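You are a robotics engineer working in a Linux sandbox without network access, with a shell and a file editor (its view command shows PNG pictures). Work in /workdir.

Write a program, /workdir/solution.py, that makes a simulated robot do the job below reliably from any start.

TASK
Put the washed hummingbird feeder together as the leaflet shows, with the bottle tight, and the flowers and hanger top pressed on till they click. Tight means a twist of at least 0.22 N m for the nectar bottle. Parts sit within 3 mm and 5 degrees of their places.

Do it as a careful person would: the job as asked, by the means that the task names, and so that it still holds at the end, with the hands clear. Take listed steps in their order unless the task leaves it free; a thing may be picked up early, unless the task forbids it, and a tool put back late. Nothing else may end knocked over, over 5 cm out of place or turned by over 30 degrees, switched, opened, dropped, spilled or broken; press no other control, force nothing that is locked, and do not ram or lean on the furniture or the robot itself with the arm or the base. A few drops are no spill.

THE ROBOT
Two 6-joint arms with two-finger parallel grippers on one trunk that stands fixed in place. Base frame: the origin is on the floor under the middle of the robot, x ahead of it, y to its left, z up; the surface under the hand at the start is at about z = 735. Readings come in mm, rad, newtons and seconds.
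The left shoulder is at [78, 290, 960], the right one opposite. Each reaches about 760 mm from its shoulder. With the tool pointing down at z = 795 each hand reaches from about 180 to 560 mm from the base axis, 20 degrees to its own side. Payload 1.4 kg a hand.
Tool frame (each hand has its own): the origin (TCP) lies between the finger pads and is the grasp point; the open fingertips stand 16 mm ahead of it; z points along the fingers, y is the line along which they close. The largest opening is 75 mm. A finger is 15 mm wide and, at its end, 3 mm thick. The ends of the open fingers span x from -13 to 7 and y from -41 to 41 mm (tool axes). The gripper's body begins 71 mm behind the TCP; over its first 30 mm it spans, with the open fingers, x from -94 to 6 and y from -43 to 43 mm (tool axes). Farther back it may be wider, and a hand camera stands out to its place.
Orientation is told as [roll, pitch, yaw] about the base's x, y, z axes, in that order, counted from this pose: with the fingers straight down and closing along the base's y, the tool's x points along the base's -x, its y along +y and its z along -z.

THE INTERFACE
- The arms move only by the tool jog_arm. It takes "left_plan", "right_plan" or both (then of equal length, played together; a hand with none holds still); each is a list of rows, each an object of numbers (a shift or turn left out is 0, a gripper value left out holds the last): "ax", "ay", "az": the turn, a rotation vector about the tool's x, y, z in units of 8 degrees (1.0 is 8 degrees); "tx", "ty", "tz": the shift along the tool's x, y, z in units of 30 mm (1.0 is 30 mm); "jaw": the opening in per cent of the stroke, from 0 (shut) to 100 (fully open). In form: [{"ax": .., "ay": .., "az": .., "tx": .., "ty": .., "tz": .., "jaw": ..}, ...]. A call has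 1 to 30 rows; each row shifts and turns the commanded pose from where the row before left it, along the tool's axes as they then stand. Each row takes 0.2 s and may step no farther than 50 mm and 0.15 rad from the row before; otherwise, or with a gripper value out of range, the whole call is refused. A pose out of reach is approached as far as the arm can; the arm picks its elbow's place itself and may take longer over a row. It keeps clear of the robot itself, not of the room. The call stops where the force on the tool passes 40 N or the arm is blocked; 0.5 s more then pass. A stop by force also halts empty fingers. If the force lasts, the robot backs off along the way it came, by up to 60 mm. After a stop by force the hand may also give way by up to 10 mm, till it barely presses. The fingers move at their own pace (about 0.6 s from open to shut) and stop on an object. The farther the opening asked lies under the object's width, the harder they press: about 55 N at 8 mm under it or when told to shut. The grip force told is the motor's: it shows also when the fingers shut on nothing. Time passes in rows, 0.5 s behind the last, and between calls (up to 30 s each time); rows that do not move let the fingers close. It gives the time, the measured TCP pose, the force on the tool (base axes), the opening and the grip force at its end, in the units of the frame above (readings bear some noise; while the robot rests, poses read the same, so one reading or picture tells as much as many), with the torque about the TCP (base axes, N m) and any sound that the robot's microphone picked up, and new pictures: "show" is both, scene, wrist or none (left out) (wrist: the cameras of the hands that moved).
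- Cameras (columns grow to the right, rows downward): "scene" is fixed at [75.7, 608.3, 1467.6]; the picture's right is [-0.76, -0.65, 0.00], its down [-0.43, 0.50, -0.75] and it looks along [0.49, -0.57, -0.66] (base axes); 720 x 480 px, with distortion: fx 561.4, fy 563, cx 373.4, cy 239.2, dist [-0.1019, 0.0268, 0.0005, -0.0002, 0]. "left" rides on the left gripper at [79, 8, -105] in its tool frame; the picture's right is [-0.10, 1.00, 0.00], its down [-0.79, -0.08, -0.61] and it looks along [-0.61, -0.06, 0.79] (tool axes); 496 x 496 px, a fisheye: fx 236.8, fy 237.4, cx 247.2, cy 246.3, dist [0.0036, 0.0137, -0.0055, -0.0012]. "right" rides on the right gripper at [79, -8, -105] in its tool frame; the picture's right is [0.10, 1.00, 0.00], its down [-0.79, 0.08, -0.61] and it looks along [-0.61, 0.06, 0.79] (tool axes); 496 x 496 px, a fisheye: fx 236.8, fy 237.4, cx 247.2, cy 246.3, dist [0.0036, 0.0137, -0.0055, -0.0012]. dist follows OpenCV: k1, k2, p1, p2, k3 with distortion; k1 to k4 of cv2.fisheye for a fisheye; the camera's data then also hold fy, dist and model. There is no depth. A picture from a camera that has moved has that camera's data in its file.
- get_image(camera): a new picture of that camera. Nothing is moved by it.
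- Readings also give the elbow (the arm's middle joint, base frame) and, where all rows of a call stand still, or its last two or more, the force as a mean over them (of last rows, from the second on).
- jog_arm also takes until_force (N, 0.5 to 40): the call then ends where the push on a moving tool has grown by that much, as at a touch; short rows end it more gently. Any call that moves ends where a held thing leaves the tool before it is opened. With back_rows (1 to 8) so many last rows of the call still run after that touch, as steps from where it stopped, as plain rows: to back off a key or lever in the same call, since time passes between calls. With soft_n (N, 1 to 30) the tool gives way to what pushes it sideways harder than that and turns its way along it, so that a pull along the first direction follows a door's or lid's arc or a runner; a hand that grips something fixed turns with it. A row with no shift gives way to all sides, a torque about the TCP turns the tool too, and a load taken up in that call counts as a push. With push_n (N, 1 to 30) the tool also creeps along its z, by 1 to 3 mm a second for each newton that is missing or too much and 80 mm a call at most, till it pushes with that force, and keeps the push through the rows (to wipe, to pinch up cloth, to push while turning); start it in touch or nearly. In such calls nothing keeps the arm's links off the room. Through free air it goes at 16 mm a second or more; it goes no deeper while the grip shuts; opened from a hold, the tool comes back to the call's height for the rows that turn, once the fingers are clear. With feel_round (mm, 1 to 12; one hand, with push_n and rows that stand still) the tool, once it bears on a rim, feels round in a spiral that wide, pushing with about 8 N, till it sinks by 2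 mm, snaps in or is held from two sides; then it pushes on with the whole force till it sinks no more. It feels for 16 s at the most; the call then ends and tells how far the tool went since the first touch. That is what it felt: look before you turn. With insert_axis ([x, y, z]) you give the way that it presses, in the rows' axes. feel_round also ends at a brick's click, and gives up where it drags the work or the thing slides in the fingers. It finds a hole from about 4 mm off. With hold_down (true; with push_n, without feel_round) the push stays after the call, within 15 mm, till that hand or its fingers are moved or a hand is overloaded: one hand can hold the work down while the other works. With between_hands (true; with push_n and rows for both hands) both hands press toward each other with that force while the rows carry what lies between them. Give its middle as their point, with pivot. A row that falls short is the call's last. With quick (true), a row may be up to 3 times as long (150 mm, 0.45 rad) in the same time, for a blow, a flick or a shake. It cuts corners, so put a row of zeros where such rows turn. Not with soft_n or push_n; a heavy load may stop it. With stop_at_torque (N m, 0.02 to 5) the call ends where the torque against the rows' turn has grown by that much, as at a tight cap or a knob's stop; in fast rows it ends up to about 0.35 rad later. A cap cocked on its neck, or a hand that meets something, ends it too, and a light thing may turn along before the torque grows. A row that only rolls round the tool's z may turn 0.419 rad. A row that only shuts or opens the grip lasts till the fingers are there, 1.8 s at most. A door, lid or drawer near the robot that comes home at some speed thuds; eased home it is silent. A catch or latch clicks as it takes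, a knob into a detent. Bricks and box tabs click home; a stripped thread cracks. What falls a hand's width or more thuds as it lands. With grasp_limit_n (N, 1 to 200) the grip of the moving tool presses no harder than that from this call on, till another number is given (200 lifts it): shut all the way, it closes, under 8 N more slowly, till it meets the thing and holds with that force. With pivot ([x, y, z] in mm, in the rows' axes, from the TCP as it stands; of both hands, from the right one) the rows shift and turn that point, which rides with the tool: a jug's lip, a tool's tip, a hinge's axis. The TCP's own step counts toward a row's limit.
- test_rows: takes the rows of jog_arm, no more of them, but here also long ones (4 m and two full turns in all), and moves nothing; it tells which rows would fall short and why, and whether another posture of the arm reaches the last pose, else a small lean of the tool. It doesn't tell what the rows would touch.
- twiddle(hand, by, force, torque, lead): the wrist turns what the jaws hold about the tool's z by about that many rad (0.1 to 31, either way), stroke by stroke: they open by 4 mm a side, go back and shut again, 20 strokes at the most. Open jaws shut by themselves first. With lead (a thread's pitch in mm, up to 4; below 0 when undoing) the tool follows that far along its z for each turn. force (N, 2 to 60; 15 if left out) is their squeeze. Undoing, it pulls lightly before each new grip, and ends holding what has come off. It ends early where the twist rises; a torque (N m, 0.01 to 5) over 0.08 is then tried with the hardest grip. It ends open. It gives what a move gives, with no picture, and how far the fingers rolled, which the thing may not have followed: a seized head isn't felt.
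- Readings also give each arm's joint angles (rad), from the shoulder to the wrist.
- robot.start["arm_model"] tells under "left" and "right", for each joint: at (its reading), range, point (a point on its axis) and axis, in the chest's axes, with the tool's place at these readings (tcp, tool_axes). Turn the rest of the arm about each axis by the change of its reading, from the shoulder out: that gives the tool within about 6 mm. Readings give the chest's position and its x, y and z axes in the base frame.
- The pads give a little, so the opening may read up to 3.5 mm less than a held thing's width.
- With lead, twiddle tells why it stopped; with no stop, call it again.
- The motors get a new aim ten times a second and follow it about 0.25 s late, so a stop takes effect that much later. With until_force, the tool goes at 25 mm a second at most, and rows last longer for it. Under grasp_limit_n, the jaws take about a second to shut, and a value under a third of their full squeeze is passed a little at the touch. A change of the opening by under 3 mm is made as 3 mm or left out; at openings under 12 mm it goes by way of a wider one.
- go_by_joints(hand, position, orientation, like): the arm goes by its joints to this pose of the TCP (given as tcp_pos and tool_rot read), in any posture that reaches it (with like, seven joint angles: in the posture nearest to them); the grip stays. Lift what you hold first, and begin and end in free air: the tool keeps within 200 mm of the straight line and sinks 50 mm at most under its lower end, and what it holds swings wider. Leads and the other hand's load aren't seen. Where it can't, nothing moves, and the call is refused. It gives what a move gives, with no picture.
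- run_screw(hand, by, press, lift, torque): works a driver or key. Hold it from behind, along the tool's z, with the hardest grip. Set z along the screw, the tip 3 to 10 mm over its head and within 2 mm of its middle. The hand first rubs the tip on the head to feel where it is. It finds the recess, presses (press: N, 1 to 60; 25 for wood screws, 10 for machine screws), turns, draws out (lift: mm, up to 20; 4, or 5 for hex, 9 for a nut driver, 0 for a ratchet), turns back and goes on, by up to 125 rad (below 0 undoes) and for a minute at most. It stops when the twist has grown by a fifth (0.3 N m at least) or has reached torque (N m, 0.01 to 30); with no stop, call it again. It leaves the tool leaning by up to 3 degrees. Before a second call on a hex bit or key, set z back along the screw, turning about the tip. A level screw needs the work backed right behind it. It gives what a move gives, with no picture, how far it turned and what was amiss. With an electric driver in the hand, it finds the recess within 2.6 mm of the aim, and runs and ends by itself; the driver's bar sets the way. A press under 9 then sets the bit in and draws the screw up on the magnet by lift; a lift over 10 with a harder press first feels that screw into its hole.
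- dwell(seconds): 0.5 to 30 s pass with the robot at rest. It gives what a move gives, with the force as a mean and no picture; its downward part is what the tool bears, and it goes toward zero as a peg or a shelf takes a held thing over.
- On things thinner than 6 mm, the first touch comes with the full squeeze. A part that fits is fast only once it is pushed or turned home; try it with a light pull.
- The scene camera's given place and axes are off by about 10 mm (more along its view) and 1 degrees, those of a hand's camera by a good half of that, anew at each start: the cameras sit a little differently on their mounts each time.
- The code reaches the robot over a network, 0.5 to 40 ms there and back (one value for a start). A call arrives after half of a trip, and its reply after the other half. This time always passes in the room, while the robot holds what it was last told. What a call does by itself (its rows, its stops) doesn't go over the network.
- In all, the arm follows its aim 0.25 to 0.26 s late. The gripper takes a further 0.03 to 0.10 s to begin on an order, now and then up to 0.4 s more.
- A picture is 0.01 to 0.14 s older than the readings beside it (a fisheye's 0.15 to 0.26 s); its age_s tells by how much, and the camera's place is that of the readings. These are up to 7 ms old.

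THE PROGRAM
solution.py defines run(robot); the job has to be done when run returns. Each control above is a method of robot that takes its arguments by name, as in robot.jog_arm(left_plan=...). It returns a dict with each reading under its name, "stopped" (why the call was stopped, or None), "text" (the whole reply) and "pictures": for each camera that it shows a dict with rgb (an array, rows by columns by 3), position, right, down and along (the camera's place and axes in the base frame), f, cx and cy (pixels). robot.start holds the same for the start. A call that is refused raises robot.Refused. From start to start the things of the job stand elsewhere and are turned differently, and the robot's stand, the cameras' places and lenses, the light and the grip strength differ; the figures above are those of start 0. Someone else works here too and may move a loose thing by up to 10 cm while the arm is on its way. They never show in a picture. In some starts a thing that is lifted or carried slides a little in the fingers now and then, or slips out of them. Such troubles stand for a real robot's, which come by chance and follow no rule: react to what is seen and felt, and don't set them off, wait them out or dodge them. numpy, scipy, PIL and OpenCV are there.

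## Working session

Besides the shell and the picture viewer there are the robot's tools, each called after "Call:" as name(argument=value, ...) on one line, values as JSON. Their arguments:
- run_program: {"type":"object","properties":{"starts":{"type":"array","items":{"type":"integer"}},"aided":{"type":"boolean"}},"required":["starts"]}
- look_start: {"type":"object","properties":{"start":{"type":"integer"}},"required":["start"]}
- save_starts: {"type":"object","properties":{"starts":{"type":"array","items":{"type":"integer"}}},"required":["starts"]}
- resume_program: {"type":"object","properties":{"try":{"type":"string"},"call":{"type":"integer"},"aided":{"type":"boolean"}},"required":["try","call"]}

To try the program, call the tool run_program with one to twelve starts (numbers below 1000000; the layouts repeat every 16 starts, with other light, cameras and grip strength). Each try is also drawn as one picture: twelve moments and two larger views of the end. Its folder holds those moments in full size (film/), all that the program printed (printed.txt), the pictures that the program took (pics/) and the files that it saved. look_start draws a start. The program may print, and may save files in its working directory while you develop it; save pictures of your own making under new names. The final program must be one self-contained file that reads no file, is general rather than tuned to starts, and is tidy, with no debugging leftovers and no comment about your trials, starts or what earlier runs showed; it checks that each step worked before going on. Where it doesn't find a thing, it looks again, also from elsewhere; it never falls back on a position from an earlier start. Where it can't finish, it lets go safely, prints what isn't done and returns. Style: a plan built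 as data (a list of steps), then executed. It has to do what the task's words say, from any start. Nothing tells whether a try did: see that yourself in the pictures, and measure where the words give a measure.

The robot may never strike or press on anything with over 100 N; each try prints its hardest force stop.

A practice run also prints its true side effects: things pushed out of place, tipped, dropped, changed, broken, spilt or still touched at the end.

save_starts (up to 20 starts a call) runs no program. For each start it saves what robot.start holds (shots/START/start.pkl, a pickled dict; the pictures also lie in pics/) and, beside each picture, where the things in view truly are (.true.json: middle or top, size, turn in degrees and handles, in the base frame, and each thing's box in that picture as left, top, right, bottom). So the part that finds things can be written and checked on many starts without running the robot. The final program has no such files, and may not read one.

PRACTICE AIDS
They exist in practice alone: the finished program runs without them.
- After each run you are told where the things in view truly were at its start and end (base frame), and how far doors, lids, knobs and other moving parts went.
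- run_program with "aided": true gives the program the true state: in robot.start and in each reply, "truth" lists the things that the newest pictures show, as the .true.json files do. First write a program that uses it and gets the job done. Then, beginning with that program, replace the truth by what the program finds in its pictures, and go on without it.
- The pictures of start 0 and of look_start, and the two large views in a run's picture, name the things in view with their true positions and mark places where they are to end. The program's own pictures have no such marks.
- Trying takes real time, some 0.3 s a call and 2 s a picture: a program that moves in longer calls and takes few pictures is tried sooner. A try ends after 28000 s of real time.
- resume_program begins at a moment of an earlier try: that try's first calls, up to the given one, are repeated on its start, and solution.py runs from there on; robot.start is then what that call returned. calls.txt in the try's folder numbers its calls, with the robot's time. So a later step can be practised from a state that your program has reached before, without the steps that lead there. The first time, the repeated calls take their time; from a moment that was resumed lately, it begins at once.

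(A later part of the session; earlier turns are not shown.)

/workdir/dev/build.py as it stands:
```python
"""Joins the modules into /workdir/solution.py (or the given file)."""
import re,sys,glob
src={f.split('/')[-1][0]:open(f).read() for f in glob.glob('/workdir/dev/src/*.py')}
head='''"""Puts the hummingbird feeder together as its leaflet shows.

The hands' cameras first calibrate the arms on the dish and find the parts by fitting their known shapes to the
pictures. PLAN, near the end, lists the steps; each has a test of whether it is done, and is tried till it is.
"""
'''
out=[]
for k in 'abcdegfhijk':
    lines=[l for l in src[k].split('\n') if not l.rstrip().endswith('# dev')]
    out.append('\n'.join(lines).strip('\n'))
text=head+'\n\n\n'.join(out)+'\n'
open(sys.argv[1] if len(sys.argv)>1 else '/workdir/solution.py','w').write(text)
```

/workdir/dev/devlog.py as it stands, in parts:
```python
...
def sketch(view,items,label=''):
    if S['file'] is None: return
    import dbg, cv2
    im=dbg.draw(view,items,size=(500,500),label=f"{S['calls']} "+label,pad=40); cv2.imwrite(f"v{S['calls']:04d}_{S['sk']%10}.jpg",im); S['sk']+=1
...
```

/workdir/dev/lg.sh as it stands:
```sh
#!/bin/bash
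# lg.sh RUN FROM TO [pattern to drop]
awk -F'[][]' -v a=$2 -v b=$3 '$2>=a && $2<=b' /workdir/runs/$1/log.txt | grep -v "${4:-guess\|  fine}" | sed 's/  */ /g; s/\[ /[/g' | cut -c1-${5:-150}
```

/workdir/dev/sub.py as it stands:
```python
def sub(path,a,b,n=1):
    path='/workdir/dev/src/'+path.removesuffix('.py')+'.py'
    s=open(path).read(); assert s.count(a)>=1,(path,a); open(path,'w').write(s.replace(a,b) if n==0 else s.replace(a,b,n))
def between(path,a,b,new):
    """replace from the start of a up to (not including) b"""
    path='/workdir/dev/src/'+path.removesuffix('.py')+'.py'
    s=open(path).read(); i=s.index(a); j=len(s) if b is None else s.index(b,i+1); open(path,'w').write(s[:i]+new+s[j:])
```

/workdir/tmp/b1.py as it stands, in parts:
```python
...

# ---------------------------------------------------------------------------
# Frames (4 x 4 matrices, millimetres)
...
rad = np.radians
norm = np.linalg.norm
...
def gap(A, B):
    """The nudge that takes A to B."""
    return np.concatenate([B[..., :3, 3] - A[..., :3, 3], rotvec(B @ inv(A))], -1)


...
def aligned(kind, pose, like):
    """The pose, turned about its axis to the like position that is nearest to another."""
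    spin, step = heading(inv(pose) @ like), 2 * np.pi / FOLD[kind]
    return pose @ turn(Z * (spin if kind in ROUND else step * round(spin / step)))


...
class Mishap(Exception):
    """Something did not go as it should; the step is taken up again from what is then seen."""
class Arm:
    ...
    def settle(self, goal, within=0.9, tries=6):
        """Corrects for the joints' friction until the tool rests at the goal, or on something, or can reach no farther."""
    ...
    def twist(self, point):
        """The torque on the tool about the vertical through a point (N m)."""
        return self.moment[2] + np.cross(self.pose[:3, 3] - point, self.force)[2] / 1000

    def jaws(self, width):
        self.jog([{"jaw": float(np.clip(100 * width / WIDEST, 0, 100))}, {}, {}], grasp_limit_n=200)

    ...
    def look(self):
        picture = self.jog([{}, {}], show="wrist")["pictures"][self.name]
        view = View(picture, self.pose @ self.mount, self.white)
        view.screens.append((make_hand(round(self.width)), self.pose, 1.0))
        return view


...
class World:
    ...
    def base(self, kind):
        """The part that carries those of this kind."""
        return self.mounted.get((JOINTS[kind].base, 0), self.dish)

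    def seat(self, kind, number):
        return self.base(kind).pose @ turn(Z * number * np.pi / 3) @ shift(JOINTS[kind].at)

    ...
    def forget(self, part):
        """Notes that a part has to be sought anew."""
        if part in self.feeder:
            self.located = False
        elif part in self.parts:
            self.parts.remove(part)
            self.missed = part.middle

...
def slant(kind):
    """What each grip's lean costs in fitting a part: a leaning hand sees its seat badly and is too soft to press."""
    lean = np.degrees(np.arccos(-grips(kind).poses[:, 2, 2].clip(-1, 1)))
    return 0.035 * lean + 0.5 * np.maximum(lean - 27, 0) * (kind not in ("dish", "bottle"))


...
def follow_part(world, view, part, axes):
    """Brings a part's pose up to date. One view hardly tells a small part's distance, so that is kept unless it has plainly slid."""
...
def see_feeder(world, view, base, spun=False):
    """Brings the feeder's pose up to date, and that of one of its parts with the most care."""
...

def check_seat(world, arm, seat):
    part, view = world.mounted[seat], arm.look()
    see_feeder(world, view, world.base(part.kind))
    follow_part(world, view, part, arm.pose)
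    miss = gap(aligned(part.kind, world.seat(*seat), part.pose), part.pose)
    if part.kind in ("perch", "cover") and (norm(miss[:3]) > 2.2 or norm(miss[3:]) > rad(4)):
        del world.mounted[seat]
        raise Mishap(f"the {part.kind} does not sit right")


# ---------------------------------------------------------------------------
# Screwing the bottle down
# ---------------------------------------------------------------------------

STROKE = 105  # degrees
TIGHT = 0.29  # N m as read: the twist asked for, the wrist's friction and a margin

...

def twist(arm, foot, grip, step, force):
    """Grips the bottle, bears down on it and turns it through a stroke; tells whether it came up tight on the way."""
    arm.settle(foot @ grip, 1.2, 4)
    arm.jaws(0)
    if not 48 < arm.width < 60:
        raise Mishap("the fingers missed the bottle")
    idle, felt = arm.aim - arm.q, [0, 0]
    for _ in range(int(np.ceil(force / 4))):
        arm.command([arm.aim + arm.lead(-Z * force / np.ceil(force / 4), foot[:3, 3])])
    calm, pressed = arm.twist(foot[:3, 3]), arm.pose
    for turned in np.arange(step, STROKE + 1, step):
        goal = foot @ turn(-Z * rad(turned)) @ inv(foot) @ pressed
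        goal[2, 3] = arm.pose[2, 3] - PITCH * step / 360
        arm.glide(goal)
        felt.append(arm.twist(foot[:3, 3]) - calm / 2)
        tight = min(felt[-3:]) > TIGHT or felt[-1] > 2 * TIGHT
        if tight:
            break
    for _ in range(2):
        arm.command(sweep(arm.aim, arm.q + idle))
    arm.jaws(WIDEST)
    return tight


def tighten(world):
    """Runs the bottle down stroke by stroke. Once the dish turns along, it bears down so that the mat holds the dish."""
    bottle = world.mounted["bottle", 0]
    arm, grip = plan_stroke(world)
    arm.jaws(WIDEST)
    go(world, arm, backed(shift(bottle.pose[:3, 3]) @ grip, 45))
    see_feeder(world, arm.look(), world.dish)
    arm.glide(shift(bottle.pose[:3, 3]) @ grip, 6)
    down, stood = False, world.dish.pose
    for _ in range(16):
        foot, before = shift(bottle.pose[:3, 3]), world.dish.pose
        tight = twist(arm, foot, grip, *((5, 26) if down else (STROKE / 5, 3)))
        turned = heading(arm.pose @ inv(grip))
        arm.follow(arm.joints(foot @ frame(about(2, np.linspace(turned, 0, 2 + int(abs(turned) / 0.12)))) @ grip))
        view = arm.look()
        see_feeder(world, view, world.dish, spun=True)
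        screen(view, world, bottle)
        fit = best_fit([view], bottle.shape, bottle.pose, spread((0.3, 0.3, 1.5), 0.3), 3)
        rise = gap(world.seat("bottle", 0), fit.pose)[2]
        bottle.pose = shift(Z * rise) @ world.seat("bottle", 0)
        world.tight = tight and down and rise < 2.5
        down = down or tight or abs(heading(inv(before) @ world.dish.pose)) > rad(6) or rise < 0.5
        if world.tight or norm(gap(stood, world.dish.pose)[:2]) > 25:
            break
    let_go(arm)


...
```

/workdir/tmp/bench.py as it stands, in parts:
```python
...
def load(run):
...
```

```bash
cd /workdir; dev/lg.sh 058_start106 672 730 "guess\|  fine\|twist\|  feeder" | head -48; python3 - <<'E'
import pickle,glob
for r,cs in (('058_start106',range(686,730)),('058_start97',range(664,710))):
  for c in cs:
    try: d=pickle.load(open(f'runs/{r}/p{c:04d}.pkl','rb'))
    except: continue
    print(r,c,d['hand'][:3,3].round(1),[(t['centre'],t.get('tilt')) for t in d['truth'] if t['name'] in('feeding flower','feeder cover') and sum((a-b)**2 for a,b in zip(t['centre'],d['hand'][:3,3]))<60**2])
E
```

```text
[672] seen flower [336.2 -249.4 754. ] 72.48 0.56 was -inf
[672] by edges flower 0.65 93 [2.5 -2.1 8. -3.3 -1.4 1.8] 0.56
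[672] seen flower [335.5 -249.5 754. ] 67.04 0.35 was -inf
[672] found [8.3 -13.4 2.8 -2.7 -2.4 1.2]
[672] MISHAP the flower lies otherwise than it seemed to
[672] ==== STEP click the six flowers onto the cover t 1357.50 cpu 261 wall 1651
[672] leg flower [342.2 -261.2 750.3] 67.04 left 1.03 1 [476.7 124.2 804. ] 52.04 15.19
[675] seen flower [334. -248.4 753. ] 61.43 0.60 was -inf
[675] found [0.1 0.4 1.2 4. 4.3 -3.2]
[675] raw [-6.8 11.7 3.6]
[681] follow flower 0.64 0.68 108 [1.2 0.4 1.4 -2.1 -1.3 -0.3]
[681] at [0.5 1.3 0.3 -2.1 -1.3 -0.3]
[682] width 27.20 28.30
[683] width 26.40 28.30
[685] follow flower 0.70 0.79 89 [-1. -0.7 0.9 -2.9 -0.4 0.7]
[687] follow flower 0.71 0.78 84 [0.3 0.5 0.1 1.3 -0.8 -0.5]
[687] enter 0 0 [0.3 3.3 30. 2.2 -1.3 0. ] [0.2 -0.9 -0.3]
[689] follow flower 0.72 0.79 79 [-0. -0.1 -0.1 -0.2 0.1 0.9]
[689] enter 1 0 [-0.9 0.8 12.4 -0.7 0.5 -0. ] [-0.5 -0.1 -0.3]
[691] follow flower 0.71 0.79 79 [-0.2 0.1 -0.1 0.1 0.7 -0.3]
[691] enter 10 1 [0.2 0.7 2.6 -0.7 1.3 -0. ] [-0.8 -0.7 2.8]
[692] press [-2.8 0.3 5. ] [477.6 121.8 802. ]
[693] press [0.3 0.2 7.4] [477.8 122.2 801.5]
[694] press [-2.9 2.7 10.1] [477.5 122.6 800.4]
[695] press [-1.8 0.1 13.4] [477.5 122.7 799.6]
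[696] press [-2.2 0.5 16.2] [477.6 122.9 799. ]
[697] press [0.7 0.5 18. ] [477.6 122.9 798.6]
[698] press [-0.6 0.9 21.2] [477.4 123.7 797.8]
[699] press [-1.3 0.7 24.3] [477.3 123.6 797.3]
[700] MISHAP the flower does not click
[700] ==== STEP click the six flowers onto the cover t 1405.10 cpu 267 wall 1697
[703] follow flower 0.55 0.59 88 [-0.5 0. -0.1 0.4 1.6 -0.4]
[709] seen flower [340.4 310.5 745.9] 1.96 0.76 was -inf
[709] leg flower [340.9 310.3 743.5] 1.96 left 0.37 1 [474.9 116.3 801.4] 1.96 0.52
[712] seen flower [341.2 309.8 743.9] 2.01 0.63 was -inf
[712] found [0.4 -0.5 -0. 0.1 -0.5 0. ]
[712] raw [-0.2 0.1 0.4]
[715] follow flower 0.54 0.56 125 [0.2 -0. 0.2 0.7 -1.1 -0.9]
[715] at [-0.4 -0.5 0.4 0.9 -1. -0.3]
[716] width 27.40 28.30
[717] width 26.80 28.30
[719] follow flower 0.62 0.62 106 [0.7 0.1 0.5 -0.1 0.8 0.7]
[721] follow flower 0.70 0.71 106 [0. 0.2 0.1 0.6 -0.1 -0.4]
[721] enter 0 0 [0.5 -0.5 29.7 0.5 0.1 0. ] [0. 0. 0.5]
[723] follow flower 0.66 0.71 105 [-0.3 0.3 -0.1 1. 1.4 1.3]
[723] enter 1 0 [0.4 0.3 11.9 0.7 1.1 -0. ] [0. -0.6 0.6]
[725] follow flower 0.63 0.68 105 [-0. 0.1 -0. 0.6 0.1 0.8]
[725] enter 10 1 [0.3 -0.3 7.7 1.3 1. -0. ] [0.4 0.2 3.9]
058_start106 687 [477.3 124.7 832. ] [([477.0, 85.0, 814.0], 3)]
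058_start106 689 [476.2 122.5 814.2] [([476.0, 83.0, 796.0], 6)]
058_start106 691 [477.8 121.6 804.2] [([478.0, 83.0, 786.0], 6)]
058_start106 703 [344.4 307.8 783.3] [([343.0, 269.0, 765.0], 4)]
058_start106 709 [345.8 310.4 787.8] [([343.0, 272.0, 743.0], 0)]
058_start106 712 [339.5 310.6 792.6] []
058_start106 715 [339.5 310.1 760.3] [([343.0, 272.0, 743.0], 0)]
058_start106 719 [337.1 310.  781.6] [([342.0, 272.0, 765.0], 0)]
058_start106 721 [473.2 115.9 829.9] [([476.0, 82.0, 813.0], 2)]
058_start106 723 [473.1 116.3 812.7] [([476.0, 83.0, 796.0], 2)]
058_start106 725 [473.2 115.6 808. ] [([476.0, 82.0, 792.0], 2)]
058_start106 727 [472.9 116.5 802.2] [([476.0, 83.0, 786.0], 2)]
058_start97 665 [546.1   9.6 832.3] [([523.0, -3.0, 814.0], 7)]
058_start97 667 [549.2   6.9 817.5] [([527.0, -4.0, 799.0], 6)]
058_start97 669 [545.8   6.8 814.2] [([524.0, -4.0, 796.0], 6)]
058_start97 671 [544.6   5.5 806. ] [([523.0, -5.0, 788.0], 6)]
058_start97 684 [336.9 235.3 784.2] [([312.0, 230.0, 765.0], 4)]
058_start97 691 [340.  234.  787.7] [([313.0, 232.0, 743.0], 0)]
058_start97 694 [329.2 248.4 791.3] [([313.0, 232.0, 743.0], 0)]
058_start97 697 [331.5 245.  761.8] [([313.0, 232.0, 743.0], 0)]
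058_start97 701 [328.6 244.4 784.6] [([310.0, 231.0, 767.0], 0)]
058_start97 703 [ 5.381e+02 -6.000e-01  8.327e+02] [([525.0, -8.0, 815.0], 1)]
058_start97 705 [533.9   3.2 812.4] [([521.0, -4.0, 795.0], 1)]
058_start97 707 [533.1   3.4 814. ] [([520.0, -4.0, 796.0], 1)]
058_start97 709 [535.8   1.5 809.3] [([523.0, -6.0, 792.0], 1)]
```

```bash
cd /workdir; python3 - <<'E'
import sys; sys.path.insert(0,'dev')
from sub import *
sub('f_plan','''    return 0.035 * lean + 0.5 * np.maximum(lean - 27, 0) * (kind not in ("dish", "bottle"))''',
'''    return 0.035 * lean + 0.5 * np.maximum(lean - {"dish": 180, "bottle": 41}.get(kind, 27), 0)''')
sub('j_hands','''    """Grips the bottle, bears down on it and turns it through a stroke; tells whether it came up tight on the way."""
    arm.settle(foot @ grip, 1.2, 4)
    arm.jaws(0)
    if not 48 < arm.width < 60:
        raise Mishap("the fingers missed the bottle")
''','''    """Bears down on the gripped bottle, turns it through a stroke and opens; tells whether it came up tight on the way."""
''')
sub('j_hands','def twist(arm, foot, grip, step, force):','def twist(arm, foot, step, force):')
sub('j_hands','''        tight = twist(arm, foot, grip, *(''','''        arm.settle(foot @ grip, 1.2, 4)
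        arm.jaws(0)
        if arm.width < 5:  # it is no longer on the post
            world.forget(world.mounted.pop(("bottle", 0)))
        if not 48 < arm.width < 60:
            raise Mishap("the fingers missed the bottle")
        tight = twist(arm, foot, *(''')
between('j_hands','def check_seat','# ------','''def check_seat(world, arm, seat):
    """Looks whether a part that gave no sign of going home sits right; if not, it counts as loose again."""
    part, view = world.mounted[seat], arm.look()
    see_feeder(world, view, world.base(part.kind))
    miss = np.full(6, np.inf)
    with suppress(Mishap):
        follow_part(world, view, part, arm.pose)
        miss = gap(aligned(part.kind, world.seat(*seat), part.pose), part.pose)
    sketch(view, [(p.shape, p.pose) for p in world.feeder], "check")  # dev
    log("  seated", seat, miss)  # dev
    if part.kind in ("perch", "cover") and (norm(miss[:3]) > 2.2 or norm(miss[3:]) > rad(4)):
        del world.mounted[seat]
        raise Mishap(f"the {part.kind} does not sit right")


''')
E
python3 dev/build.py tmp/b1.py; python3 tmp/unused.py tmp/b1.py; dev/lg.sh 058_start107 395 450 "guess\|follow\|  fine\|twist\|  feeder\|press"; cat tmp/mc.py
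```

```text
unused const _
undefined set()
twice []
longest 140 0
[399] at [0.4 0.5 1. -0.4 0.1 -0.2]
[400] width 15.70 15.90
[401] width 15.10 15.90
[405] enter 0 0 [-0.3 3.7 33.6 1.3 0.2 0.6] [-0.2 0.5 1.1]
[407] enter 1 0 [3.1 0.6 23.5 -0.4 0.1 0.1] [0.4 0.4 0.1]
[409] enter 2 0 [0.6 0.2 19.2 -0.4 -0.1 0. ] [-0.2 0.3 0. ]
[411] enter 10 1 [0. -0.8 6.3 -1.2 -0.6 -0.4] [0.3 -0.3 -0.2]
[413] lower [-0.6 -0.4 1. -0.8 -1.1 -0.4] [0.9 -0.2 2.9]
[418] seated ('perch', 4) [0.7 0. 0.9 -0.5 -3.8 -1.6]
[418] MISHAP the perch does not sit right
[418] ==== STEP put the six perches on their pegs t 890.50 cpu 173 wall 1161
[418] leg perch [381.5 -50.5 759.6] 3.83 left 0.86 0 [393.4 -44. 771.5] 3.83 0.27
[422] by edges perch 0.68 165 [1.4 1.5 2.7 3.2 0.4 2.3] -inf
[422] seen perch [383.2 -49.8 762. ] 4.13 0.38 was -inf
[422] found [3.5 1.3 6.7 3.2 0.4 2.3]
[422] raw [-1.9 -0.9 -4. ]
[429] at [0.5 -1.2 4.5 0.2 0.3 -1. ]
[434] at [-1.2 1.7 -3.6 0.4 0.1 0.1]
[439] at [0.6 0.7 -0.3 -0.4 -0. -0.2]
[440] width 15.80 15.90
[441] width 15.20 15.90
[445] enter 0 0 [-1.9 -3.2 27.9 0.5 0.1 0.6] [0. 0.2 0.2]
[447] enter 1 0 [4.2 1.4 28.4 -0.9 -0.4 -0.1] [0. -0.3 0.1]
[449] enter 2 0 [-0.1 1.1 20.2 -0.6 0. 0.3] [0.1 0.3 0.1]
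"""Offline Monte Carlo of the planner: perfect perception and control, random disturbances. usage: mc.py FILE first last"""
import sys,os,types,io,contextlib,traceback,time,pickle,json,glob
os.environ['OMP_NUM_THREADS']=os.environ['OPENBLAS_NUM_THREADS']='1'
import numpy as np
M=types.ModuleType('sol'); sys.modules['sol']=M; exec(compile(open(sys.argv[1]).read(),sys.argv[1],'exec'),M.__dict__)
from sol import *
KIND={'nectar dish':'dish','feeder cover':'cover','perch':'perch','feeding flower':'flower','nectar bottle':'bottle','hanger top':'hanger'}
def truepose(t): return shift(t['centre'])@turn(Z*rad(t['yaw']))@turn((-Y if 'bottle' in t['name'] else X)*rad(t['tilt']))@shift(-SHAPES[KIND[t['name']]].middle)
def truth(s):
    T={}
    for f in glob.glob(f'/workdir/shots/{s}/pics/*.true.json'):
        d=json.load(open(f))
        for t in (d if isinstance(d,list) else d.get('things',d)): T[tuple(t['centre'])]=t
    return list(T.values())
out=[]; G={}
def make(seed):
    s=seed%16; rng=G['rng']=np.random.default_rng(seed)
    class R:
        start=pickle.load(open(f'/workdir/shots/{s}/start.pkl','rb')); Refused=KeyError
    arms=[Arm(R,h) for h in ('left','right')]
    T=truth(s); w=World(arms); w.floor=TABLE_TOP; w.dish.pose=truepose([t for t in T if t['name']=='nectar dish'][0])
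    def bad(y):
        w.mat=shift(570,y,747); n=0
        for t in T:
            if t['name'] in('perch','feeding flower') and t['tilt'] in(0,180): n+=(w.ground(np.array(t['centre']))==747)!=(t['centre'][2]>750)
        return n+abs(y-w.dish.pose[1,3])/500
    w.mat=shift(570,min((-60,-10,40,90,140),key=bad),747)
    for t in T:
        if t['name'] in KIND and t['name']!='nectar dish': w.parts.append(Part(KIND[t['name']],truepose(t)))
    for p in w.loose():
        if p.kind in('hanger','perch','cover') and 0<p.tilt<80:
            m=p.middle; l=apply(inv(w.mat),m)[:2]; k=np.argmax(abs(l)-MAT_HALF); d=np.eye(3)[k]*np.sign(l[k])
            Rr=rot(np.cross(Z,d)*rad(p.tilt))@about(2,heading(p.pose)); p.pose=frame(Rr,m-Rr@p.shape.middle); p.pose=bedded(w,p,m+Z*100)
        p.seen=p.pose
    common=rng.normal(size=3)*(10,12,2)
    for a in arms:
        a.flaws=USUAL_FLAWS+np.r_[rng.normal(size=6)*rad([1,.7,.7,2.5,2,2]),np.zeros(6),common+rng.normal(size=3)*(6,6,3)]
        a.rounds=[0]; a.adrift=False; a.q=a.aim=a.joints(home(a))
    w.surveyed=True; w.site=choose_site(w); G['w']=w; G['moved']=set(rng.integers(0,24,2)); G['n']=0
    return w
def command(self,aims):
    if len(aims): self.q=self.aim=np.clip(aims[-1],LOWEST-0.03,HIGHEST+0.03)
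def jaws(self,width): self.width=min(width,WIDEST)
def pinch(self,width): self.width=width-1; return True
Arm.command,Arm.jaws,Arm.pinch,Arm.look=command,jaws,pinch,lambda self:None
nop=lambda *a,**k:None
def shove(w,part):
    rng=G['rng']
    for _ in range(200):
        a=rng.uniform(0,6.3); T=shift(rng.uniform(40,100)*np.array([np.cos(a),np.sin(a),0]))@part.pose
        c=apply(T,part.shape.corners)
        if len(set(w.ground(c)))==1 and w.ground(c)[0]==w.ground(part.middle) and w.room(T[None],part_skin(part.kind)+(0,0,0),w.carried(part))[0]>-2.5 and elbow_room(w,part,apply(T,part.shape.middle)[None])[0]>5 and c[:,0].min()>270 and w.stretch(apply(T,part.shape.middle))<720:
            w.put(part,T); part.seen=part.pose; out.append('~'); return
def see_(w,arm,part):
    part.seen=part.pose
    if G.pop('taking',0):
        G['n']+=1
        if G['n'] in G['moved'] and (part not in w.feeder or len(w.feeder)==1): shove(w,part)
take0,set0=take,set_down
def take_(w,leg,part):
    out.append(f"{part.kind[0]}{part.tilt:.0f}{leg.arm.name[0].upper()}{leg.cost:.0f}{'*' if leg.goal is not None else ''}"); G['taking']=1
    take0(w,leg,part)
    if G['rng'].random()<0.15: leg.arm.in_hand=leg.arm.in_hand@turn(Y*rad(G['rng'].normal()*2))
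def set_(w,arm,pose):
    p=arm.held; set0(w,arm,pose); rng=G['rng']
    if p not in w.feeder:
        pose=p.pose; tilt=p.tilt; rest=abs(min(DROPS[p.kind],key=lambda d:abs(abs(d[1])-tilt))[2]); m=p.middle
        R=rot(unit(np.cross(Z,pose[:3,2])+1e-9)*rad(rest-tilt))@pose[:3,:3]
        R=about(2,rad(rng.normal()*(15 if rest==65 else 3)))@R
        m=m+rng.normal(size=3)*(1,1,0)*(5 if rest else 2)
        T=frame(R,m-R@p.shape.middle); T[2,3]+=w.ground(m)-apply(T,p.shape.corners)[:,2].min(); p.pose=p.seen=T
    else:
        T=shift(rng.normal(size=3)*(1.5,1.5,0))@p.pose; T=frame(about(2,heading(T)),(T[0,3],T[1,3],MAT_TOP+(p.pose[2,3]-w.dish.pose[2,3]))); w.put(p,T)
def fit_(w,arm,seat,pose):
    part=arm.held
    go(w,arm,shift(Z*(JOINTS[seat[0]].ledge+18))@pose@inv(arm.in_hand)); part.pose=arm.pose@arm.in_hand
    goal=aligned(part.kind,w.seat(*seat),part.pose)
    if not usable(w,arm,goal@inv(arm.in_hand),arm.width,[part]): raise Mishap(f"the {part.kind} cannot be fitted with this grip")
    if G['rng'].random()<0.04: raise Mishap('(chance)')
    arm.glide(goal@inv(arm.in_hand)); part.pose=shift(Z*THREAD*(part.kind=='bottle'))@goal; w.mounted[seat]=part; let_go(arm)
    w.put(w.dish,shift(G['rng'].normal(size=3)*(3,3,0))@w.dish.pose@turn(Z*rad(G['rng'].normal()*3)))
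def drag_(w,arm,part,pose,way):
    out.append('D'+part.kind[0]); arm.jaws(0); go(w,arm,shift(25*Z)@pose); arm.glide(pose)
    k=len(way)-1 if G['rng'].random()<0.6 else G['rng'].integers(len(way))
    arm.follow(arm.joints(shift(way[k:k+1])@pose)); w.put(part,shift(way[k])@part.pose); part.pose=part.seen=bedded(w,part,part.middle+100*Z); lift(arm,30)
    if norm(way[k])<8: raise Mishap('(did not come along)')
def tighten_(w):
    b=w.mounted['bottle',0]; arm,grip=plan_stroke(w); arm.jaws(WIDEST); go(w,arm,backed(shift(b.pose[:3,3])@grip,45)); arm.glide(shift(b.pose[:3,3])@grip,6)
    w.put(w.dish,shift(G['rng'].normal(size=3)*(4,4,0))@w.dish.pose@turn(Z*G['rng'].uniform(-1,0))); b.pose=w.seat('bottle',0); w.tight=True; let_go(arm)
def calibrate_(w,arm):
    arm.jaws(WIDEST); n=0
    for pose in vantages(w,arm,max(w.floor,MAT_TOP)+40,8):
        with suppress(Mishap): go(w,arm,pose); n+=1
    if n<5: raise Mishap('few vantages')
    arm.rounds.append(0)
M.see,M.take,M.set_down,M.fit_on,M.drag,M.calibrate=see_,take_,set_,fit_,drag_,calibrate_
M.see_closely=M.see_held=M.take_stock=M.see_feeder=M.seek=nop
M.print=lambda *a: out.append('!'+' '.join(a).split(': ',1)[-1].replace('the ','').replace(' ','_')[:34])
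M.PLAN[:]=[st._replace(act=tighten_) if 'screw' in st.name else st for st in PLAN]
if __name__=='__main__':
  for seed in range(int(sys.argv[2]),int(sys.argv[3])):
    out.clear(); t0=time.process_time()
    try:
        w=make(seed); execute(w); withdraw(w)
        res='ok' if all(st.done(w) for st in PLAN if st.needed) and all(map(is_home,w.arms)) else 'FAIL'
    except Exception as e: res='CRASH '+traceback.format_exc()[-400:]
    print(seed,seed%16,res,len(out),round(time.process_time()-t0),'s:',' '.join(out),flush=True)
```

```bash
cd /workdir; sed -i 's/(JOINTS\[seat\[0\]\].ledge+18)/JOINTS[seat[0]].sight/' tmp/mc.py; (python3 tmp/mc.py tmp/b1.py 400 416 > tmp/mc3.txt 2>&1 &); python3 tmp/mc.py tmp/b1.py 416 432 > tmp/mc4.txt 2>&1; sleep 20; cat tmp/mc3.txt tmp/mc4.txt | awk '{printf "%s %s %s %s: ",$1,$2,$3,$4; for(i=7;i<=NF;i++) if($i ~ /^(b|h|Db|Dh|!)/) printf "%s ",$i; print ""}'
```

```text
Still running in the background as job /tmp/bash_jobs.1000/e760b9280cc4 (pid 14623).
```

```bash
cat /tmp/bash_jobs.1000/e760b9280cc4/stdout | cut -c1-220
```

```text
400 0 ok 26: !cover_lies_otherwise_than_it_seeme b0R1* h0R4* !(chance) h0R5* 
401 1 ok 28: !perch_lies_otherwise_than_it_seeme !(chance) !flower_lies_otherwise_than_it_seem b0R1* h0R2* 
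402 2 ok 25: !(chance) Db b90R7 b0R1* h24R3* 
403 3 ok 30: b89R1 !perch_lies_otherwise_than_it_seeme !perch_lies_otherwise_than_it_seeme b90L4* h15R7 h0R2* 
404 4 ok 32: !perch_lies_otherwise_than_it_seeme !flower_lies_otherwise_than_it_seem Db b90L7* h0R2* 
405 5 ok 30: !perch_lies_otherwise_than_it_seeme !perch_lies_otherwise_than_it_seeme b90R7 b90L2* h18R7 h0R2* 
406 6 ok 29: !perch_lies_otherwise_than_it_seeme !(chance) b90R7 b90L2* h0R4* 
407 7 ok 33: !flower_lies_otherwise_than_it_seem !flower_lies_otherwise_than_it_seem b90R3* h0R2* 
408 8 ok 29: !perch_lies_otherwise_than_it_seeme !flower_lies_otherwise_than_it_seem b90L3* h26R1* 
409 9 ok 33: !(chance) !flower_lies_otherwise_than_it_seem !flower_lies_otherwise_than_it_seem !(did_not_come_along) b90R2* h0R7 h0L2* 
410 10 ok 34: b90L1 !flower_lies_otherwise_than_it_seem !flower_lies_otherwise_than_it_seem b0L0* h0R7 h0L1* !(chance) h0L2* 
411 11 ok 30: !perch_lies_otherwise_than_it_seeme !(chance) b90R6 b90L2* !bottle_lies_otherwise_than_it_seem b90L2* h0R6* 
412 12 ok 28: !(chance) !perch_lies_otherwise_than_it_seeme !flower_lies_otherwise_than_it_seem b90R2* h0R7 h0L2* 
413 13 ok 31: b90R1 !bottle_lies_otherwise_than_it_seem !perch_lies_otherwise_than_it_seeme b90R7 b90L2* h0R3* 
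414 14 ok 34: !cover_lies_otherwise_than_it_seeme !(chance) !flower_lies_otherwise_than_it_seem !(chance) b90R1 b90R2* h0R3* 
415 15 ok 33: !perch_lies_otherwise_than_it_seeme !(chance) !perch_lies_otherwise_than_it_seeme b90R2* h0R3* 
416 0 ok 26: !perch_lies_otherwise_than_it_seeme !perch_lies_otherwise_than_it_seeme b0R1* h0R4* 
417 1 ok 23: b0R1* h0R2* !hanger_lies_otherwise_than_it_seem h0R2* 
418 2 ok 32: !cover_lies_otherwise_than_it_seeme !cover_lies_otherwise_than_it_seeme !(chance) !(chance) Db b90R7 b0L1* h24R4* 
419 3 ok 30: b89R1 !dish_lies_otherwise_than_it_seemed !flower_lies_otherwise_than_it_seem b90R5 b0R1* h15R8 h0L2* 
420 4 ok 32: !flower_lies_otherwise_than_it_seem !perch_lies_otherwise_than_it_seeme Db Db Db b90L3* h0R2* 
421 5 ok 29: !perch_lies_otherwise_than_it_seeme b90R7 b90L2* !bottle_lies_otherwise_than_it_seem b90L2* h18R7 h0L2* 
422 6 ok 28: !flower_lies_otherwise_than_it_seem b90R7 b90L2* h0R5* 
423 7 ok 34: !flower_lies_otherwise_than_it_seem !(did_not_come_along) b90R3* h0R2* !(chance) h0R2* !(chance) h0R2* 
424 8 ok 30: !perch_lies_otherwise_than_it_seeme !flower_lies_otherwise_than_it_seem Db !(did_not_come_along) b90L5* h26R3* 
425 9 ok 26: !perch_lies_otherwise_than_it_seeme b90R2* h0R6* 
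426 10 ok 36: b90L1 !(chance) !cover_lies_otherwise_than_it_seeme !flower_lies_otherwise_than_it_seem b0L0* !(chance) b0L1* h0R7 h0L1* !(chance) h0L2* 
427 11 ok 29: !(chance) !flower_lies_otherwise_than_it_seem b90R6 b90L2* h0R6* 
428 12 ok 26: !dish_lies_otherwise_than_it_seemed !(chance) b90R2* h0R7 h0L2* 
429 13 ok 33: b90R1 !there_is_no_clear_way !flower_lies_otherwise_than_it_seem b90R6 b90L2* h0R2* 
430 14 ok 25: !perch_lies_otherwise_than_it_seeme b90R1 b90R2* h0R1* 
431 15 ok 35: !perch_lies_otherwise_than_it_seeme !perch_lies_otherwise_than_it_seeme !(chance) b90R2* h0R4* 
```

```bash
cd /workdir; python3 dev/build.py; python3 tmp/unused.py solution.py; wc solution.py; sed -n 1,40p solution.py; grep -n "log(\|sketch\|devlog\|open(\|pickle\|truth\|# dev" solution.py; echo; cat dev/src/g_find.py dev/src/h_start.py | grep -v "# dev"
```

```text
unused const _
undefined set()
twice []
longest 140 0
  2297  14712 110645 solution.py
"""Puts the hummingbird feeder together as its leaflet shows.

The hands' cameras first calibrate the arms on the dish and find the parts by fitting their known shapes to the
pictures. PLAN, near the end, lists the steps; each has a test of whether it is done, and is tried till it is.
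"""
import itertools
from collections import namedtuple
from contextlib import suppress
from functools import lru_cache

import cv2
import numpy as np
from scipy.optimize import least_squares
from scipy.sparse.csgraph import dijkstra
from scipy.spatial import ConvexHull, KDTree
from scipy.spatial.transform import Rotation

# ---------------------------------------------------------------------------
# Frames (4 x 4 matrices, millimetres)
# ---------------------------------------------------------------------------

rad = np.radians
norm = np.linalg.norm
X, Y, Z = np.eye(3)


def frame(R=np.eye(3), p=(0, 0, 0)):
    T = np.zeros(np.broadcast_shapes(np.shape(R)[:-2], np.shape(p)[:-1]) + (4, 4))
    T[..., :3, :3], T[..., :3, 3], T[..., 3, 3] = R, p, 1
    return T


def shift(*p):
    return frame(p=p[0] if len(p) == 1 else p)


def rot(v):
    return Rotation.from_rotvec(np.array(v, float)).as_matrix()



# ---------------------------------------------------------------------------
# Finding the mat and the coloured parts
# ---------------------------------------------------------------------------

# How many there are, their colour, the tilts at which they rest on flat ground, the most they lean, and their marks:
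# the middle of a piece that shows as a patch of colour, and how thick that may be from its middle to its edge.
Looks = namedtuple("Looks", "count colour rests leans marks")
LOOKS = {
    "perch": Looks(6, GREEN, (0,), 180, {7.5: (4, 13)}),
    "flower": Looks(6, YELLOW, (0, 65, 180), 180, {11: (4, 18)}),
    "cover": Looks(1, RED, (0,), 35, {7: (18, 90)}),
    "hanger": Looks(1, RED, (0,), 125, {8: (8, 33)}),
    "bottle": Looks(1, RED, (0, 90), 105, {7.5: (5, 30), 128: (2.5, 9)}),
}
SIGHT = 430.0  # parts farther from the camera than this are not judged


def tints(view):
    """The pixels of each plastic's colour.

    Yellow in the shade has nearly the hue of the wood, but is stronger; green on wood has a yellow fringe."""
    h, s, v = cv2.split(view.hsv)
    green = (75 < h) & (h < 175) & (s > 0.17) & (v > 0.06)
    yellow = (25 < h) & (h < 68) & (s > 0.2) & (v > 0.2) & ((h + 18 * s - 4 * v > 45) | (h > 42) & (v > 0.8))
    return {GREEN: green, YELLOW: yellow & ~grown(green, 3), RED: ((h - 335) % 360 < 37) & (s > 0.16) & (v > 0.25)}


def grown(mask, by):
    return cv2.dilate(mask.astype(np.uint8), np.ones((2 * by + 1,) * 2, np.uint8)) > 0


def find_mat(views, dish):
    """The rectangle that holds most grey and least wood in the views, seen from above."""
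    step, cells = 3.0, np.arange(-200, 201)
    points = apply(shift(dish[:3, 3]), np.stack(np.meshgrid(cells * step, cells * step, [0], indexing="ij"), -1).reshape(-1, 3))
    votes = np.zeros((2, len(points)))
    for view in views:
        h, s, v = view.sample(view.hsv, view.project(points).reshape(len(cells), -1, 2)).reshape(-1, 3).T
        weight = view.sees(points) / norm(points - view.pose[:3, 3], axis=1) ** 6
        votes += weight * np.array([(s < 0.25) & (v > 0.3), (s > 0.25) & (abs(h - 30) < 10)])
    grey = ((votes[0] - votes[1]) / (votes.sum(0) + 700.0 ** -6)).reshape(len(cells), -1)
    found = []
    for yaw in np.arange(-15, 15.1, 0.25):
        level = cv2.warpAffine(grey, cv2.getRotationMatrix2D((200, 200), -yaw, 1), grey.shape)
        held = cv2.blur(level, tuple(int(n) for n in MAT_HALF[::-1] // step * 2 + 1))
        at = cells[list(np.unravel_index(held.argmax(), held.shape))] * step
        found.append((held.max(), shift(dish[:3, 3]) @ turn(Z * rad(yaw)) @ shift(*at, 0)))
    return max(found, key=lambda pair: pair[0])[1]


def screen(view, world, *sought):
    """Lets everything known, but for the parts sought, stand in the way of the view."""
    view.screens[1:] = [(LEAFLET, world.mat, 0)] + [(p.shape, p.pose, 0.5) for p in world.parts if p not in sought]


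def paint(view, shape, pose, margin=0):
    """The pixels that a shape's opaque solids cover."""
    mask = np.zeros(view.rgb.shape[:2], np.uint8)
    for solid, colour in zip(shape.solids, shape.colours):
        if colour != CLEAR:
            outline = cv2.convexHull(np.rint(view.project(apply(pose, solid.corners)) * 8).astype(np.int32))
            cv2.fillConvexPoly(mask, outline, 1, shift=3)
    return grown(mask, margin)


@lru_cache(None)
def grains(kind):
    """Points that fill a part's coloured surface, and the size of a cell that they fill."""
    shape = SHAPES[kind]
    cell = shape.radius / 11
    p = shape.middle + np.mgrid[-15:16, -15:16, -15:16].reshape(3, -1).T * cell * 0.75
    depth = np.min([s.distance(p) for s, colour in zip(shape.solids, shape.colours) if colour != CLEAR], axis=0)
    return p[(depth < -0.1 * cell) & (depth > -cell)], cell


def veiled(eyes, p):
    """Which points of the bottle each eye sees through its milky body."""
    t = (np.array([40, 75, 112])[:, None, None] - p[:, 2]) / (eyes[..., 2] - p[:, 2] + 1e-9)
    return ((t > 0) & (norm(p[:, :2] + t[..., None] * (eyes - p)[..., :2], axis=-1) < 28)).any(0)


def overlap(view, gain, kind, poses, place):
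    """For each pose of a part near the place, the sum of gain under its silhouette, and the silhouette's area."""
    points, cell = grains(kind)
    pitch = cell * view.focal[0] / norm(place - view.pose[:3, 3])
    corner, size = view.project(place) - 32 * pitch, 64
    coarse = view.sample(cv2.GaussianBlur(gain, (0, 0), 0.3 * pitch), corner + pitch * np.mgrid[:size, :size].transpose(2, 1, 0))
    cells = np.clip(np.rint((view.project(apply(poses, points)) - corner) / pitch), 0, size - 1).astype(int) @ (1, size)
    covered = np.zeros((len(poses), size * size), np.float32)
    np.put_along_axis(covered, cells, 1, 1)
    if kind == "bottle":  # what lies behind its body cannot speak against it, and the small pin tells much
        plain = ~veiled(apply(inv(poses), view.pose[None, :3, 3]), points)
        np.put_along_axis(covered, cells * (~plain & (coarse.ravel()[cells] < 0)), 0, 1)
        pin = (cv2.dilate(coarse, None) + coarse).ravel()[cells[:, points[:, 2] > 120]].mean(1)
        return (covered @ coarse.ravel() + 7 * pin) * pitch ** 2, (covered.sum(1) + 14) * pitch ** 2
    return covered @ coarse.ravel() * pitch ** 2, covered.sum(1) * pitch ** 2


@lru_cache(None)
def families(kind):
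    """Sets of orientations: whether they rest flat, how many of unlike axis are worth a try, and the orientations."""
    looks, spin = LOOKS[kind], about(2, rad(np.arange(0, 360, 5)))
    sets = [(True, 3 if 0 < tilt < 180 else 1, spin @ about(0, rad(tilt))) for tilt in looks.rests]
    propped = spin[::6, None] @ about(0, rad(min(22, looks.leans / 3))) @ spin[::12 if kind in ROUND else 3]
    others = Rotation.random(400, 0).as_matrix()
    others = others[np.degrees(np.arccos(others[:, 2, 2])) < looks.leans]
    return sets + [(False, 2, propped.reshape(-1, 3, 3))] * (kind != "bottle") + [(False, 4, others)] * (kind != "cover")


def guesses(view, world, gain, kind, mark, pixel):
    """(pose, whether it rests flat) for the ways in which a part whose mark shows at the pixel fills the gain."""
    rng, shape = np.random.default_rng(0), SHAPES[kind]
    ground = world.ground(view.on_level([pixel], MAT_TOP + 8)[0])
    for rests, count, R in families(kind):
        T = frame(R, view.on_level([pixel], ground - apply(frame(R), shape.corners - mark * Z)[..., 2:].min(1)))
        scores = overlap(view, gain, kind, T @ shift(-mark * Z), T[0, :3, 3])[0]
        scores[LEAFLET.distance(apply(inv(world.mat) @ T @ shift(-mark * Z), shape.corners[::5])).min(1) < -12] = -np.inf
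        for _ in range(count):
            if scores.max() == -np.inf:
                break
            best = T[scores.argmax()]
            scores[R[:, :, 2] @ best[:3, 2] > np.cos(rad(25 if count == 2 else 45))] = -np.inf
            for deg in (10, 5, 2.5):
                moves = rng.normal(size=(40, 6)) * np.r_[[deg * min(shape.radius / 50, 1.2)] * 2, 0, [rad(deg) * (not rests)] * 2, rad(deg)]
                moves[0] = 0
                near = frame(rot(moves[:, 3:]) @ best[:3, :3], best[:3, 3] + moves[:, :3])
                best = near[overlap(view, gain, kind, near @ shift(-mark * Z), best[:3, 3])[0].argmax()]
            yield best @ shift(-mark * Z), rests


def oddness(kind, pose):
    """How much it speaks against a pose that it is far from those in which the part rests."""
    off = min(abs(angle(pose[:3, 2], Z) - tilt) for tilt in LOOKS[kind].rests)
    return np.interp(off, (2, 6, 30, 60, 100, 130), (0, 0.1, 0.15, 0.4, 0.4, 0.6))


def identify(view, world, kind, mark, pixel, gain, known=None):
    """The part of this kind that best explains the colour at a pixel, or None."""
    shape, eye = SHAPES[kind], view.pose[:3, 3]
    place = view.on_level([pixel], MAT_TOP + 8)[0]

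    def judge(pose, rests, tries):
        cov = spread((3, 3, 6), 0, swing(Z, unit(apply(pose, shape.middle) - eye))) + spread(0, (0, 0, 20 * (kind in ROUND)), pose)
        fit = best_fit([view], shape, pose, cov + spread(0, (0.7, 0.7, 5) if rests else 250 / (shape.radius + 10)), tries)
        total, area = overlap(view, gain, kind, fit.pose[None], apply(fit.pose, shape.middle))
        return fit, (fit.score - 0.25) * fit.count, total[0], area[0], rests

    def ranked(found):
        edges, colour = (max(1, *(f[k] for f in found)) for k in (1, 2))
        return sorted(found, key=lambda f: oddness(kind, f[0].pose) - f[1] / edges - f[0].score - 1.5 * f[2] / colour)

    found = [judge(*guess, 1) for guess in guesses(view, world, gain, kind, mark, pixel)]
    found += [judge(known.pose, known.tilt < 2, 4)] if known else []
    if not found:
        return None
    found = ranked(found)
    again = [(f[0].pose, f[4]) for f in found[:3]]
    if angle(found[0][0].pose[:3, 2], Z) > 110:  # seen along its hole, it looks much the same either way up
        again.append((found[0][0].pose @ shift(mark * Z) @ turn(X * np.pi) @ shift(-mark * Z), False))
    found = ranked(found + [judge(*guess, 4) for guess in again])
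    fit, _, total, area, _ = found[0]
    if fit.score > 0.35 and total > 0.1 * area:
        doubt = norm(place - eye) / 600 + oddness(kind, fit.pose) / 3 + 0.5 * np.mean(~view.sees(apply(fit.pose, shape.corners)))
        return Part(kind, fit.pose, fit.score + 0.2 * min(total / area, 1) - doubt)


def bedded(world, part, eye):
    """The part's pose, slid along the line of sight until it rests on what is under it."""
    slides = np.arange(-14, 14.1, 0.5)
    poses = shift(slides[:, None] * unit(part.middle - eye)) @ part.pose
    room = world.room(poses, part_skin(part.kind), [part], most=8)
    return poses[np.argmin(abs(room) + 0.05 * abs(slides))]


def take_stock(world, view, held=None, recheck=()):
    """Brings the loose parts in the view up to date: forgets those that are gone, adds those that are new."""
    eye = view.pose[:3, 3]
    pixels = np.indices(view.rgb.shape[:2]).transpose(1, 2, 0)[..., ::-1]
    blocked = paint(view, *view.screens[0][:2], 3) | ~view.inside(pixels)
    masks = tints(view)
    for part in world.loose():
        screen(view, world, part)
        distance = norm(part.middle - eye)
        if part not in (held, *recheck) and distance < SIGHT and view.sees(apply(part.pose, grains(part.kind)[0])).mean() > 0.7:
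            near = grown(masks[LOOKS[part.kind].colour], int(1500 / distance))
            if near[paint(view, part.shape, part.pose) & ~blocked].mean() < (0.1 if part.kind == "bottle" else 0.4):
                world.forget(part)
    for colour, mask in masks.items():
        kinds = [kind for kind, looks in LOOKS.items() if looks.colour == colour]
        free = cv2.morphologyEx(mask.astype(np.uint8), cv2.MORPH_CLOSE, np.ones((3, 3), np.uint8))
        free = cv2.drawContours(free, cv2.findContours(free, cv2.RETR_EXTERNAL, cv2.CHAIN_APPROX_NONE)[0], -1, 1, -1) > 0
        unknown = blocked.copy()
        for part in world.parts:
            if part not in recheck and part.kind in kinds and (eye - part.middle) @ view.pose[:3, 2] < 0:
                unknown |= paint(view, part.shape, part.pose, 5)
        free &= ~unknown & (mask | ~masks[GREEN])
        if not free.any():
            continue
        # A patch is worth a closer look only where a part on the table could show.
        places = view.on_level(pixels[free], MAT_TOP + 25 * (colour == RED))
        screen(view, world, *world.loose())
        likely = free.copy()
        likely[free] = (abs(apply(inv(world.mat), places)[:, :2] + (40, 0)) < (330, 560)).all(1) & (norm(places - eye, axis=1) < SIGHT)
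        likely[likely] = view.sees(places[likely[free]])
        others = np.any([m for c, m in masks.items() if c != colour], axis=0)
        for _ in range(10):
            depth = cv2.distanceTransform(free.astype(np.uint8), cv2.DIST_L2, 5) * likely
            pixel = np.unravel_index(cv2.GaussianBlur(depth, (0, 0), 1.5).argmax(), depth.shape)[::-1]
            thick = depth[pixel[::-1]]
            if thick < 2.8:
                break
            place = view.on_level([pixel], MAT_TOP + 12)
            gain = np.where(free, 1, np.where(unknown | others, -0.1, -1)).astype(np.float32)
            size = thick * norm(place - eye) / view.focal[0]
            screen(view, world, *recheck)
            parts = []
            for kind in kinds:
                known = [p for p in recheck if p.kind == kind and norm(np.cross(p.middle - eye, unit(place - eye))) < p.shape.radius + 15]
                parts += [identify(view, world, kind, mark, pixel, gain, *known[:1])
                          for mark, (least, most) in LOOKS[kind].marks.items() if least < size < most]
            if part := max(filter(None, parts), key=lambda p: p.merit, default=None):
                unknown |= paint(view, part.shape, part.pose, 3)
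                note(world, part, eye)
            free &= ~unknown
            likely &= norm(pixels - pixel, axis=-1) > 1.5 * thick + 2


def note(world, seen, eye):
    """Files a sighting under the part that it must be; the better sighting counts."""
    same = sorted(world.loose(seen.kind), key=lambda p: norm(p.middle - seen.middle))
    if same and norm(same[0].middle - seen.middle) < 0.9 * seen.shape.radius:
        part = same[0]
    elif sum(p.kind == seen.kind for p in world.parts) < LOOKS[seen.kind].count:
        part = Part(seen.kind, seen.pose, -np.inf)
        world.parts.append(part)
    elif same:
        part = min(same, key=lambda p: p.merit)
    else:
        return
    if seen.merit > part.merit:
        part.pose, part.seen, part.merit = seen.pose, seen.pose, seen.merit
        part.pose = bedded(world, part, eye)
# ---------------------------------------------------------------------------
# Getting to know the arms: each looks at the dish from many postures
# ---------------------------------------------------------------------------


def find_mount(arm, picture):
    """Corrects the camera's place on the hand by where it sees the open fingers."""
    lever = np.eye(6)
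    lever[:3, 3:] = np.cross(np.eye(3), arm.mount[:3, 3])
    fit = best_fit([View(picture, arm.mount)], make_hand(round(arm.width)), np.eye(4), lever @ spread(5, 0.5) @ lever.T, 8)
    if fit.score > 0.5:
        arm.mount = inv(fit.pose) @ arm.mount


def search_dish(view, doubt):
    """The dish's pose, sought all over the middle of the table; doubt is the camera's error in degrees."""
    starts = [shift(x, y, MAT_TOP) @ turn(Z * rad(yaw)) for x in range(410, 720, 70) for y in range(-280, 281, 70) for yaw in (0, 30)]
    cov = spread((25, 25, 6 * doubt), (doubt, doubt, 10))
    fit = max((fit_shape([view], SHAPES["dish"], T, cov) for T in starts), key=lambda f: f.score)
    if fit.score > 0.33 and fit.count > 100:
        return frame(about(2, heading(fit.pose)), (*fit.pose[:2, 3], MAT_TOP))


def find_dish(robot, world):
    picture = robot.get_image(camera="scene")["pictures"]["scene"]
    dish = search_dish(View(picture, camera_pose(picture)), 0.8)
    for y, arm in itertools.product((150, 0, 250), world.arms):
        if dish is None:
            go(world, arm, frame(upright(rad(-25 * arm.side), rad(35)), (430, y * arm.side, 970)))
            dish = search_dish(arm.look(), 3)
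    if dish is None:
        raise Mishap("the dish was not found")
    world.dish.pose, world.mat = dish, shift(dish[:3, 3] - 50 * X)


def at_ease(arm, poses, leeway):
    """Whether the arm takes these poses with so much leeway, and with readings that can be trusted."""
    q = arm.joints(poses)
    return (arm.leeway(q) > leeway) & (q[..., 2] > EASY_ELBOW)


def vantages(world, arm, low, count):
    """Tool poses over a height from which the camera sees the dish, as unlike in the joints as can be, the most ordinary first."""
    place = world.rng.uniform((270, -170, low), (620, 430, low + 130), (40000, 3)) * (1, arm.side, 1)
    azimuth, lean, roll = world.rng.uniform((-0.7, -0.2, -np.pi), (0.7, 1, np.pi), (len(place), 3)).T
    T = frame(upright(azimuth + np.arctan2(*(place - arm.root).T[1::-1]), lean, roll), place)
    eye = T @ arm.mount
    seen = apply(inv(eye), [world.dish.middle])[:, 0]
    good = (abs(unit(seen)[:, 0]) < 0.45) & (abs(unit(seen)[:, 1] + 0.45) < 0.17) & (seen[:, 2] > 150)
    good &= (unit(eye[:, :3, 3] - world.dish.middle)[:, 2] > 0.5) & at_ease(arm, T, 0.15)
    T = T[good][np.argsort(np.maximum(norm(seen[good], axis=1), 340), kind="stable")[:500]]
    T = T[world.room(T, hand_skin(75)) > 20]
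    q = arm.joints(T) * [2.5, 2, 2, 1.5, 1.5, 0.7]
    chosen = [np.argmin(norm(q - np.median(q, 0), axis=1))] if len(T) else []
    while 0 < len(chosen) < count:
        chosen.append(np.argmax(norm(q[:, None] - q[chosen], axis=2).min(1)))
    order = chosen[:1]
    while left := [k for k in chosen if k not in order]:
        order.append(min(left, key=lambda k: norm(q[k] - q[order[-1]])))
    return T[order]


def solve_flaws(arm, mount, rounds):
    """Sets the arm's flaws so that all sightings (joint angles, dish from the camera) of each round agree.

    The first round's dish fixes the frame; a later one may lie a little off. Gives its pose and which sightings fit."""
    q, seen, number = map(np.array, zip(*[(*sighting, k) for k, (_, sightings) in enumerate(rounds) for sighting in sightings]))
    noise = np.repeat([1, rad(0.3)], 3) * np.maximum(norm(seen[:, :3, 3], axis=1, keepdims=True) / 300, 1)

    def unpack(x):
        moves = np.r_[0, 0, 0, x[21:]].reshape(-1, 3) @ np.diag([6, 6, 0, 0, 0, rad(2)])[[0, 1, 5]]
        dishes = np.array([nudge(dish, move) for (dish, _), move in zip(rounds, moves)])
        return USUAL_FLAWS + x[:15] * FLAW_SPREAD, nudge(np.eye(4), x[15:21] * np.repeat([0.7, rad(0.3)], 3)) @ mount, dishes

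    def misfit(x):
        flaws, camera, dishes = unpack(x)
        return np.r_[(gap(dishes[number], arm.tool(q, flaws) @ camera @ seen) / noise).ravel(), x]

    result = least_squares(misfit, np.zeros(18 + 3 * len(rounds)), loss="soft_l1")
    arm.flaws, arm.mount, dishes = unpack(result.x)
    return dishes[-1], abs(result.fun[:6 * len(q)]).reshape(-1, 6).max(1) < 5


def calibrate(world, arm):
    """Adds a round of sightings of the dish, where it now stands, to what is known of the arm."""
    before = arm.flaws, arm.mount
    dish = frame(about(2, heading(world.dish.pose)), (*world.dish.pose[:2, 3], MAT_TOP))
    sightings, found, agree = [], dish, []
    arm.jaws(WIDEST)
    for pose in vantages(world, arm, max(world.floor, MAT_TOP) + 40, 8):
        with suppress(Mishap):
            go(world, arm, pose)
        view = arm.look()
        screen(view, world, world.dish)
        doubt = (spread(20, 4), 30) if len(sightings) < 3 and not arm.rounds else (spread(8, 2), 10)
        fit = best_fit([view], SHAPES["dish"], found, *doubt)
        if arm.rounds and fit.count > 200 and (fit.score < 0.3 or norm(gap(found, fit.pose)[:3]) > 22):
            agree = []
            break
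        if fit.score > 0.4 and fit.count > 200:
            sightings.append((arm.q, inv(view.pose) @ fit.pose))
            found, agree = solve_flaws(arm, before[1], arm.rounds + [(dish, sightings)])
    sightings = list(itertools.compress(sightings[::-1], agree[::-1]))
    arm.flaws, arm.mount = before
    if len(sightings) < 5:
        world.located = False
        raise Mishap(f"the {arm.name} hand's sightings of the dish do not agree")
    arm.rounds.append((dish, sightings))
    world.put(world.dish, solve_flaws(arm, arm.mount, arm.rounds)[0])
```

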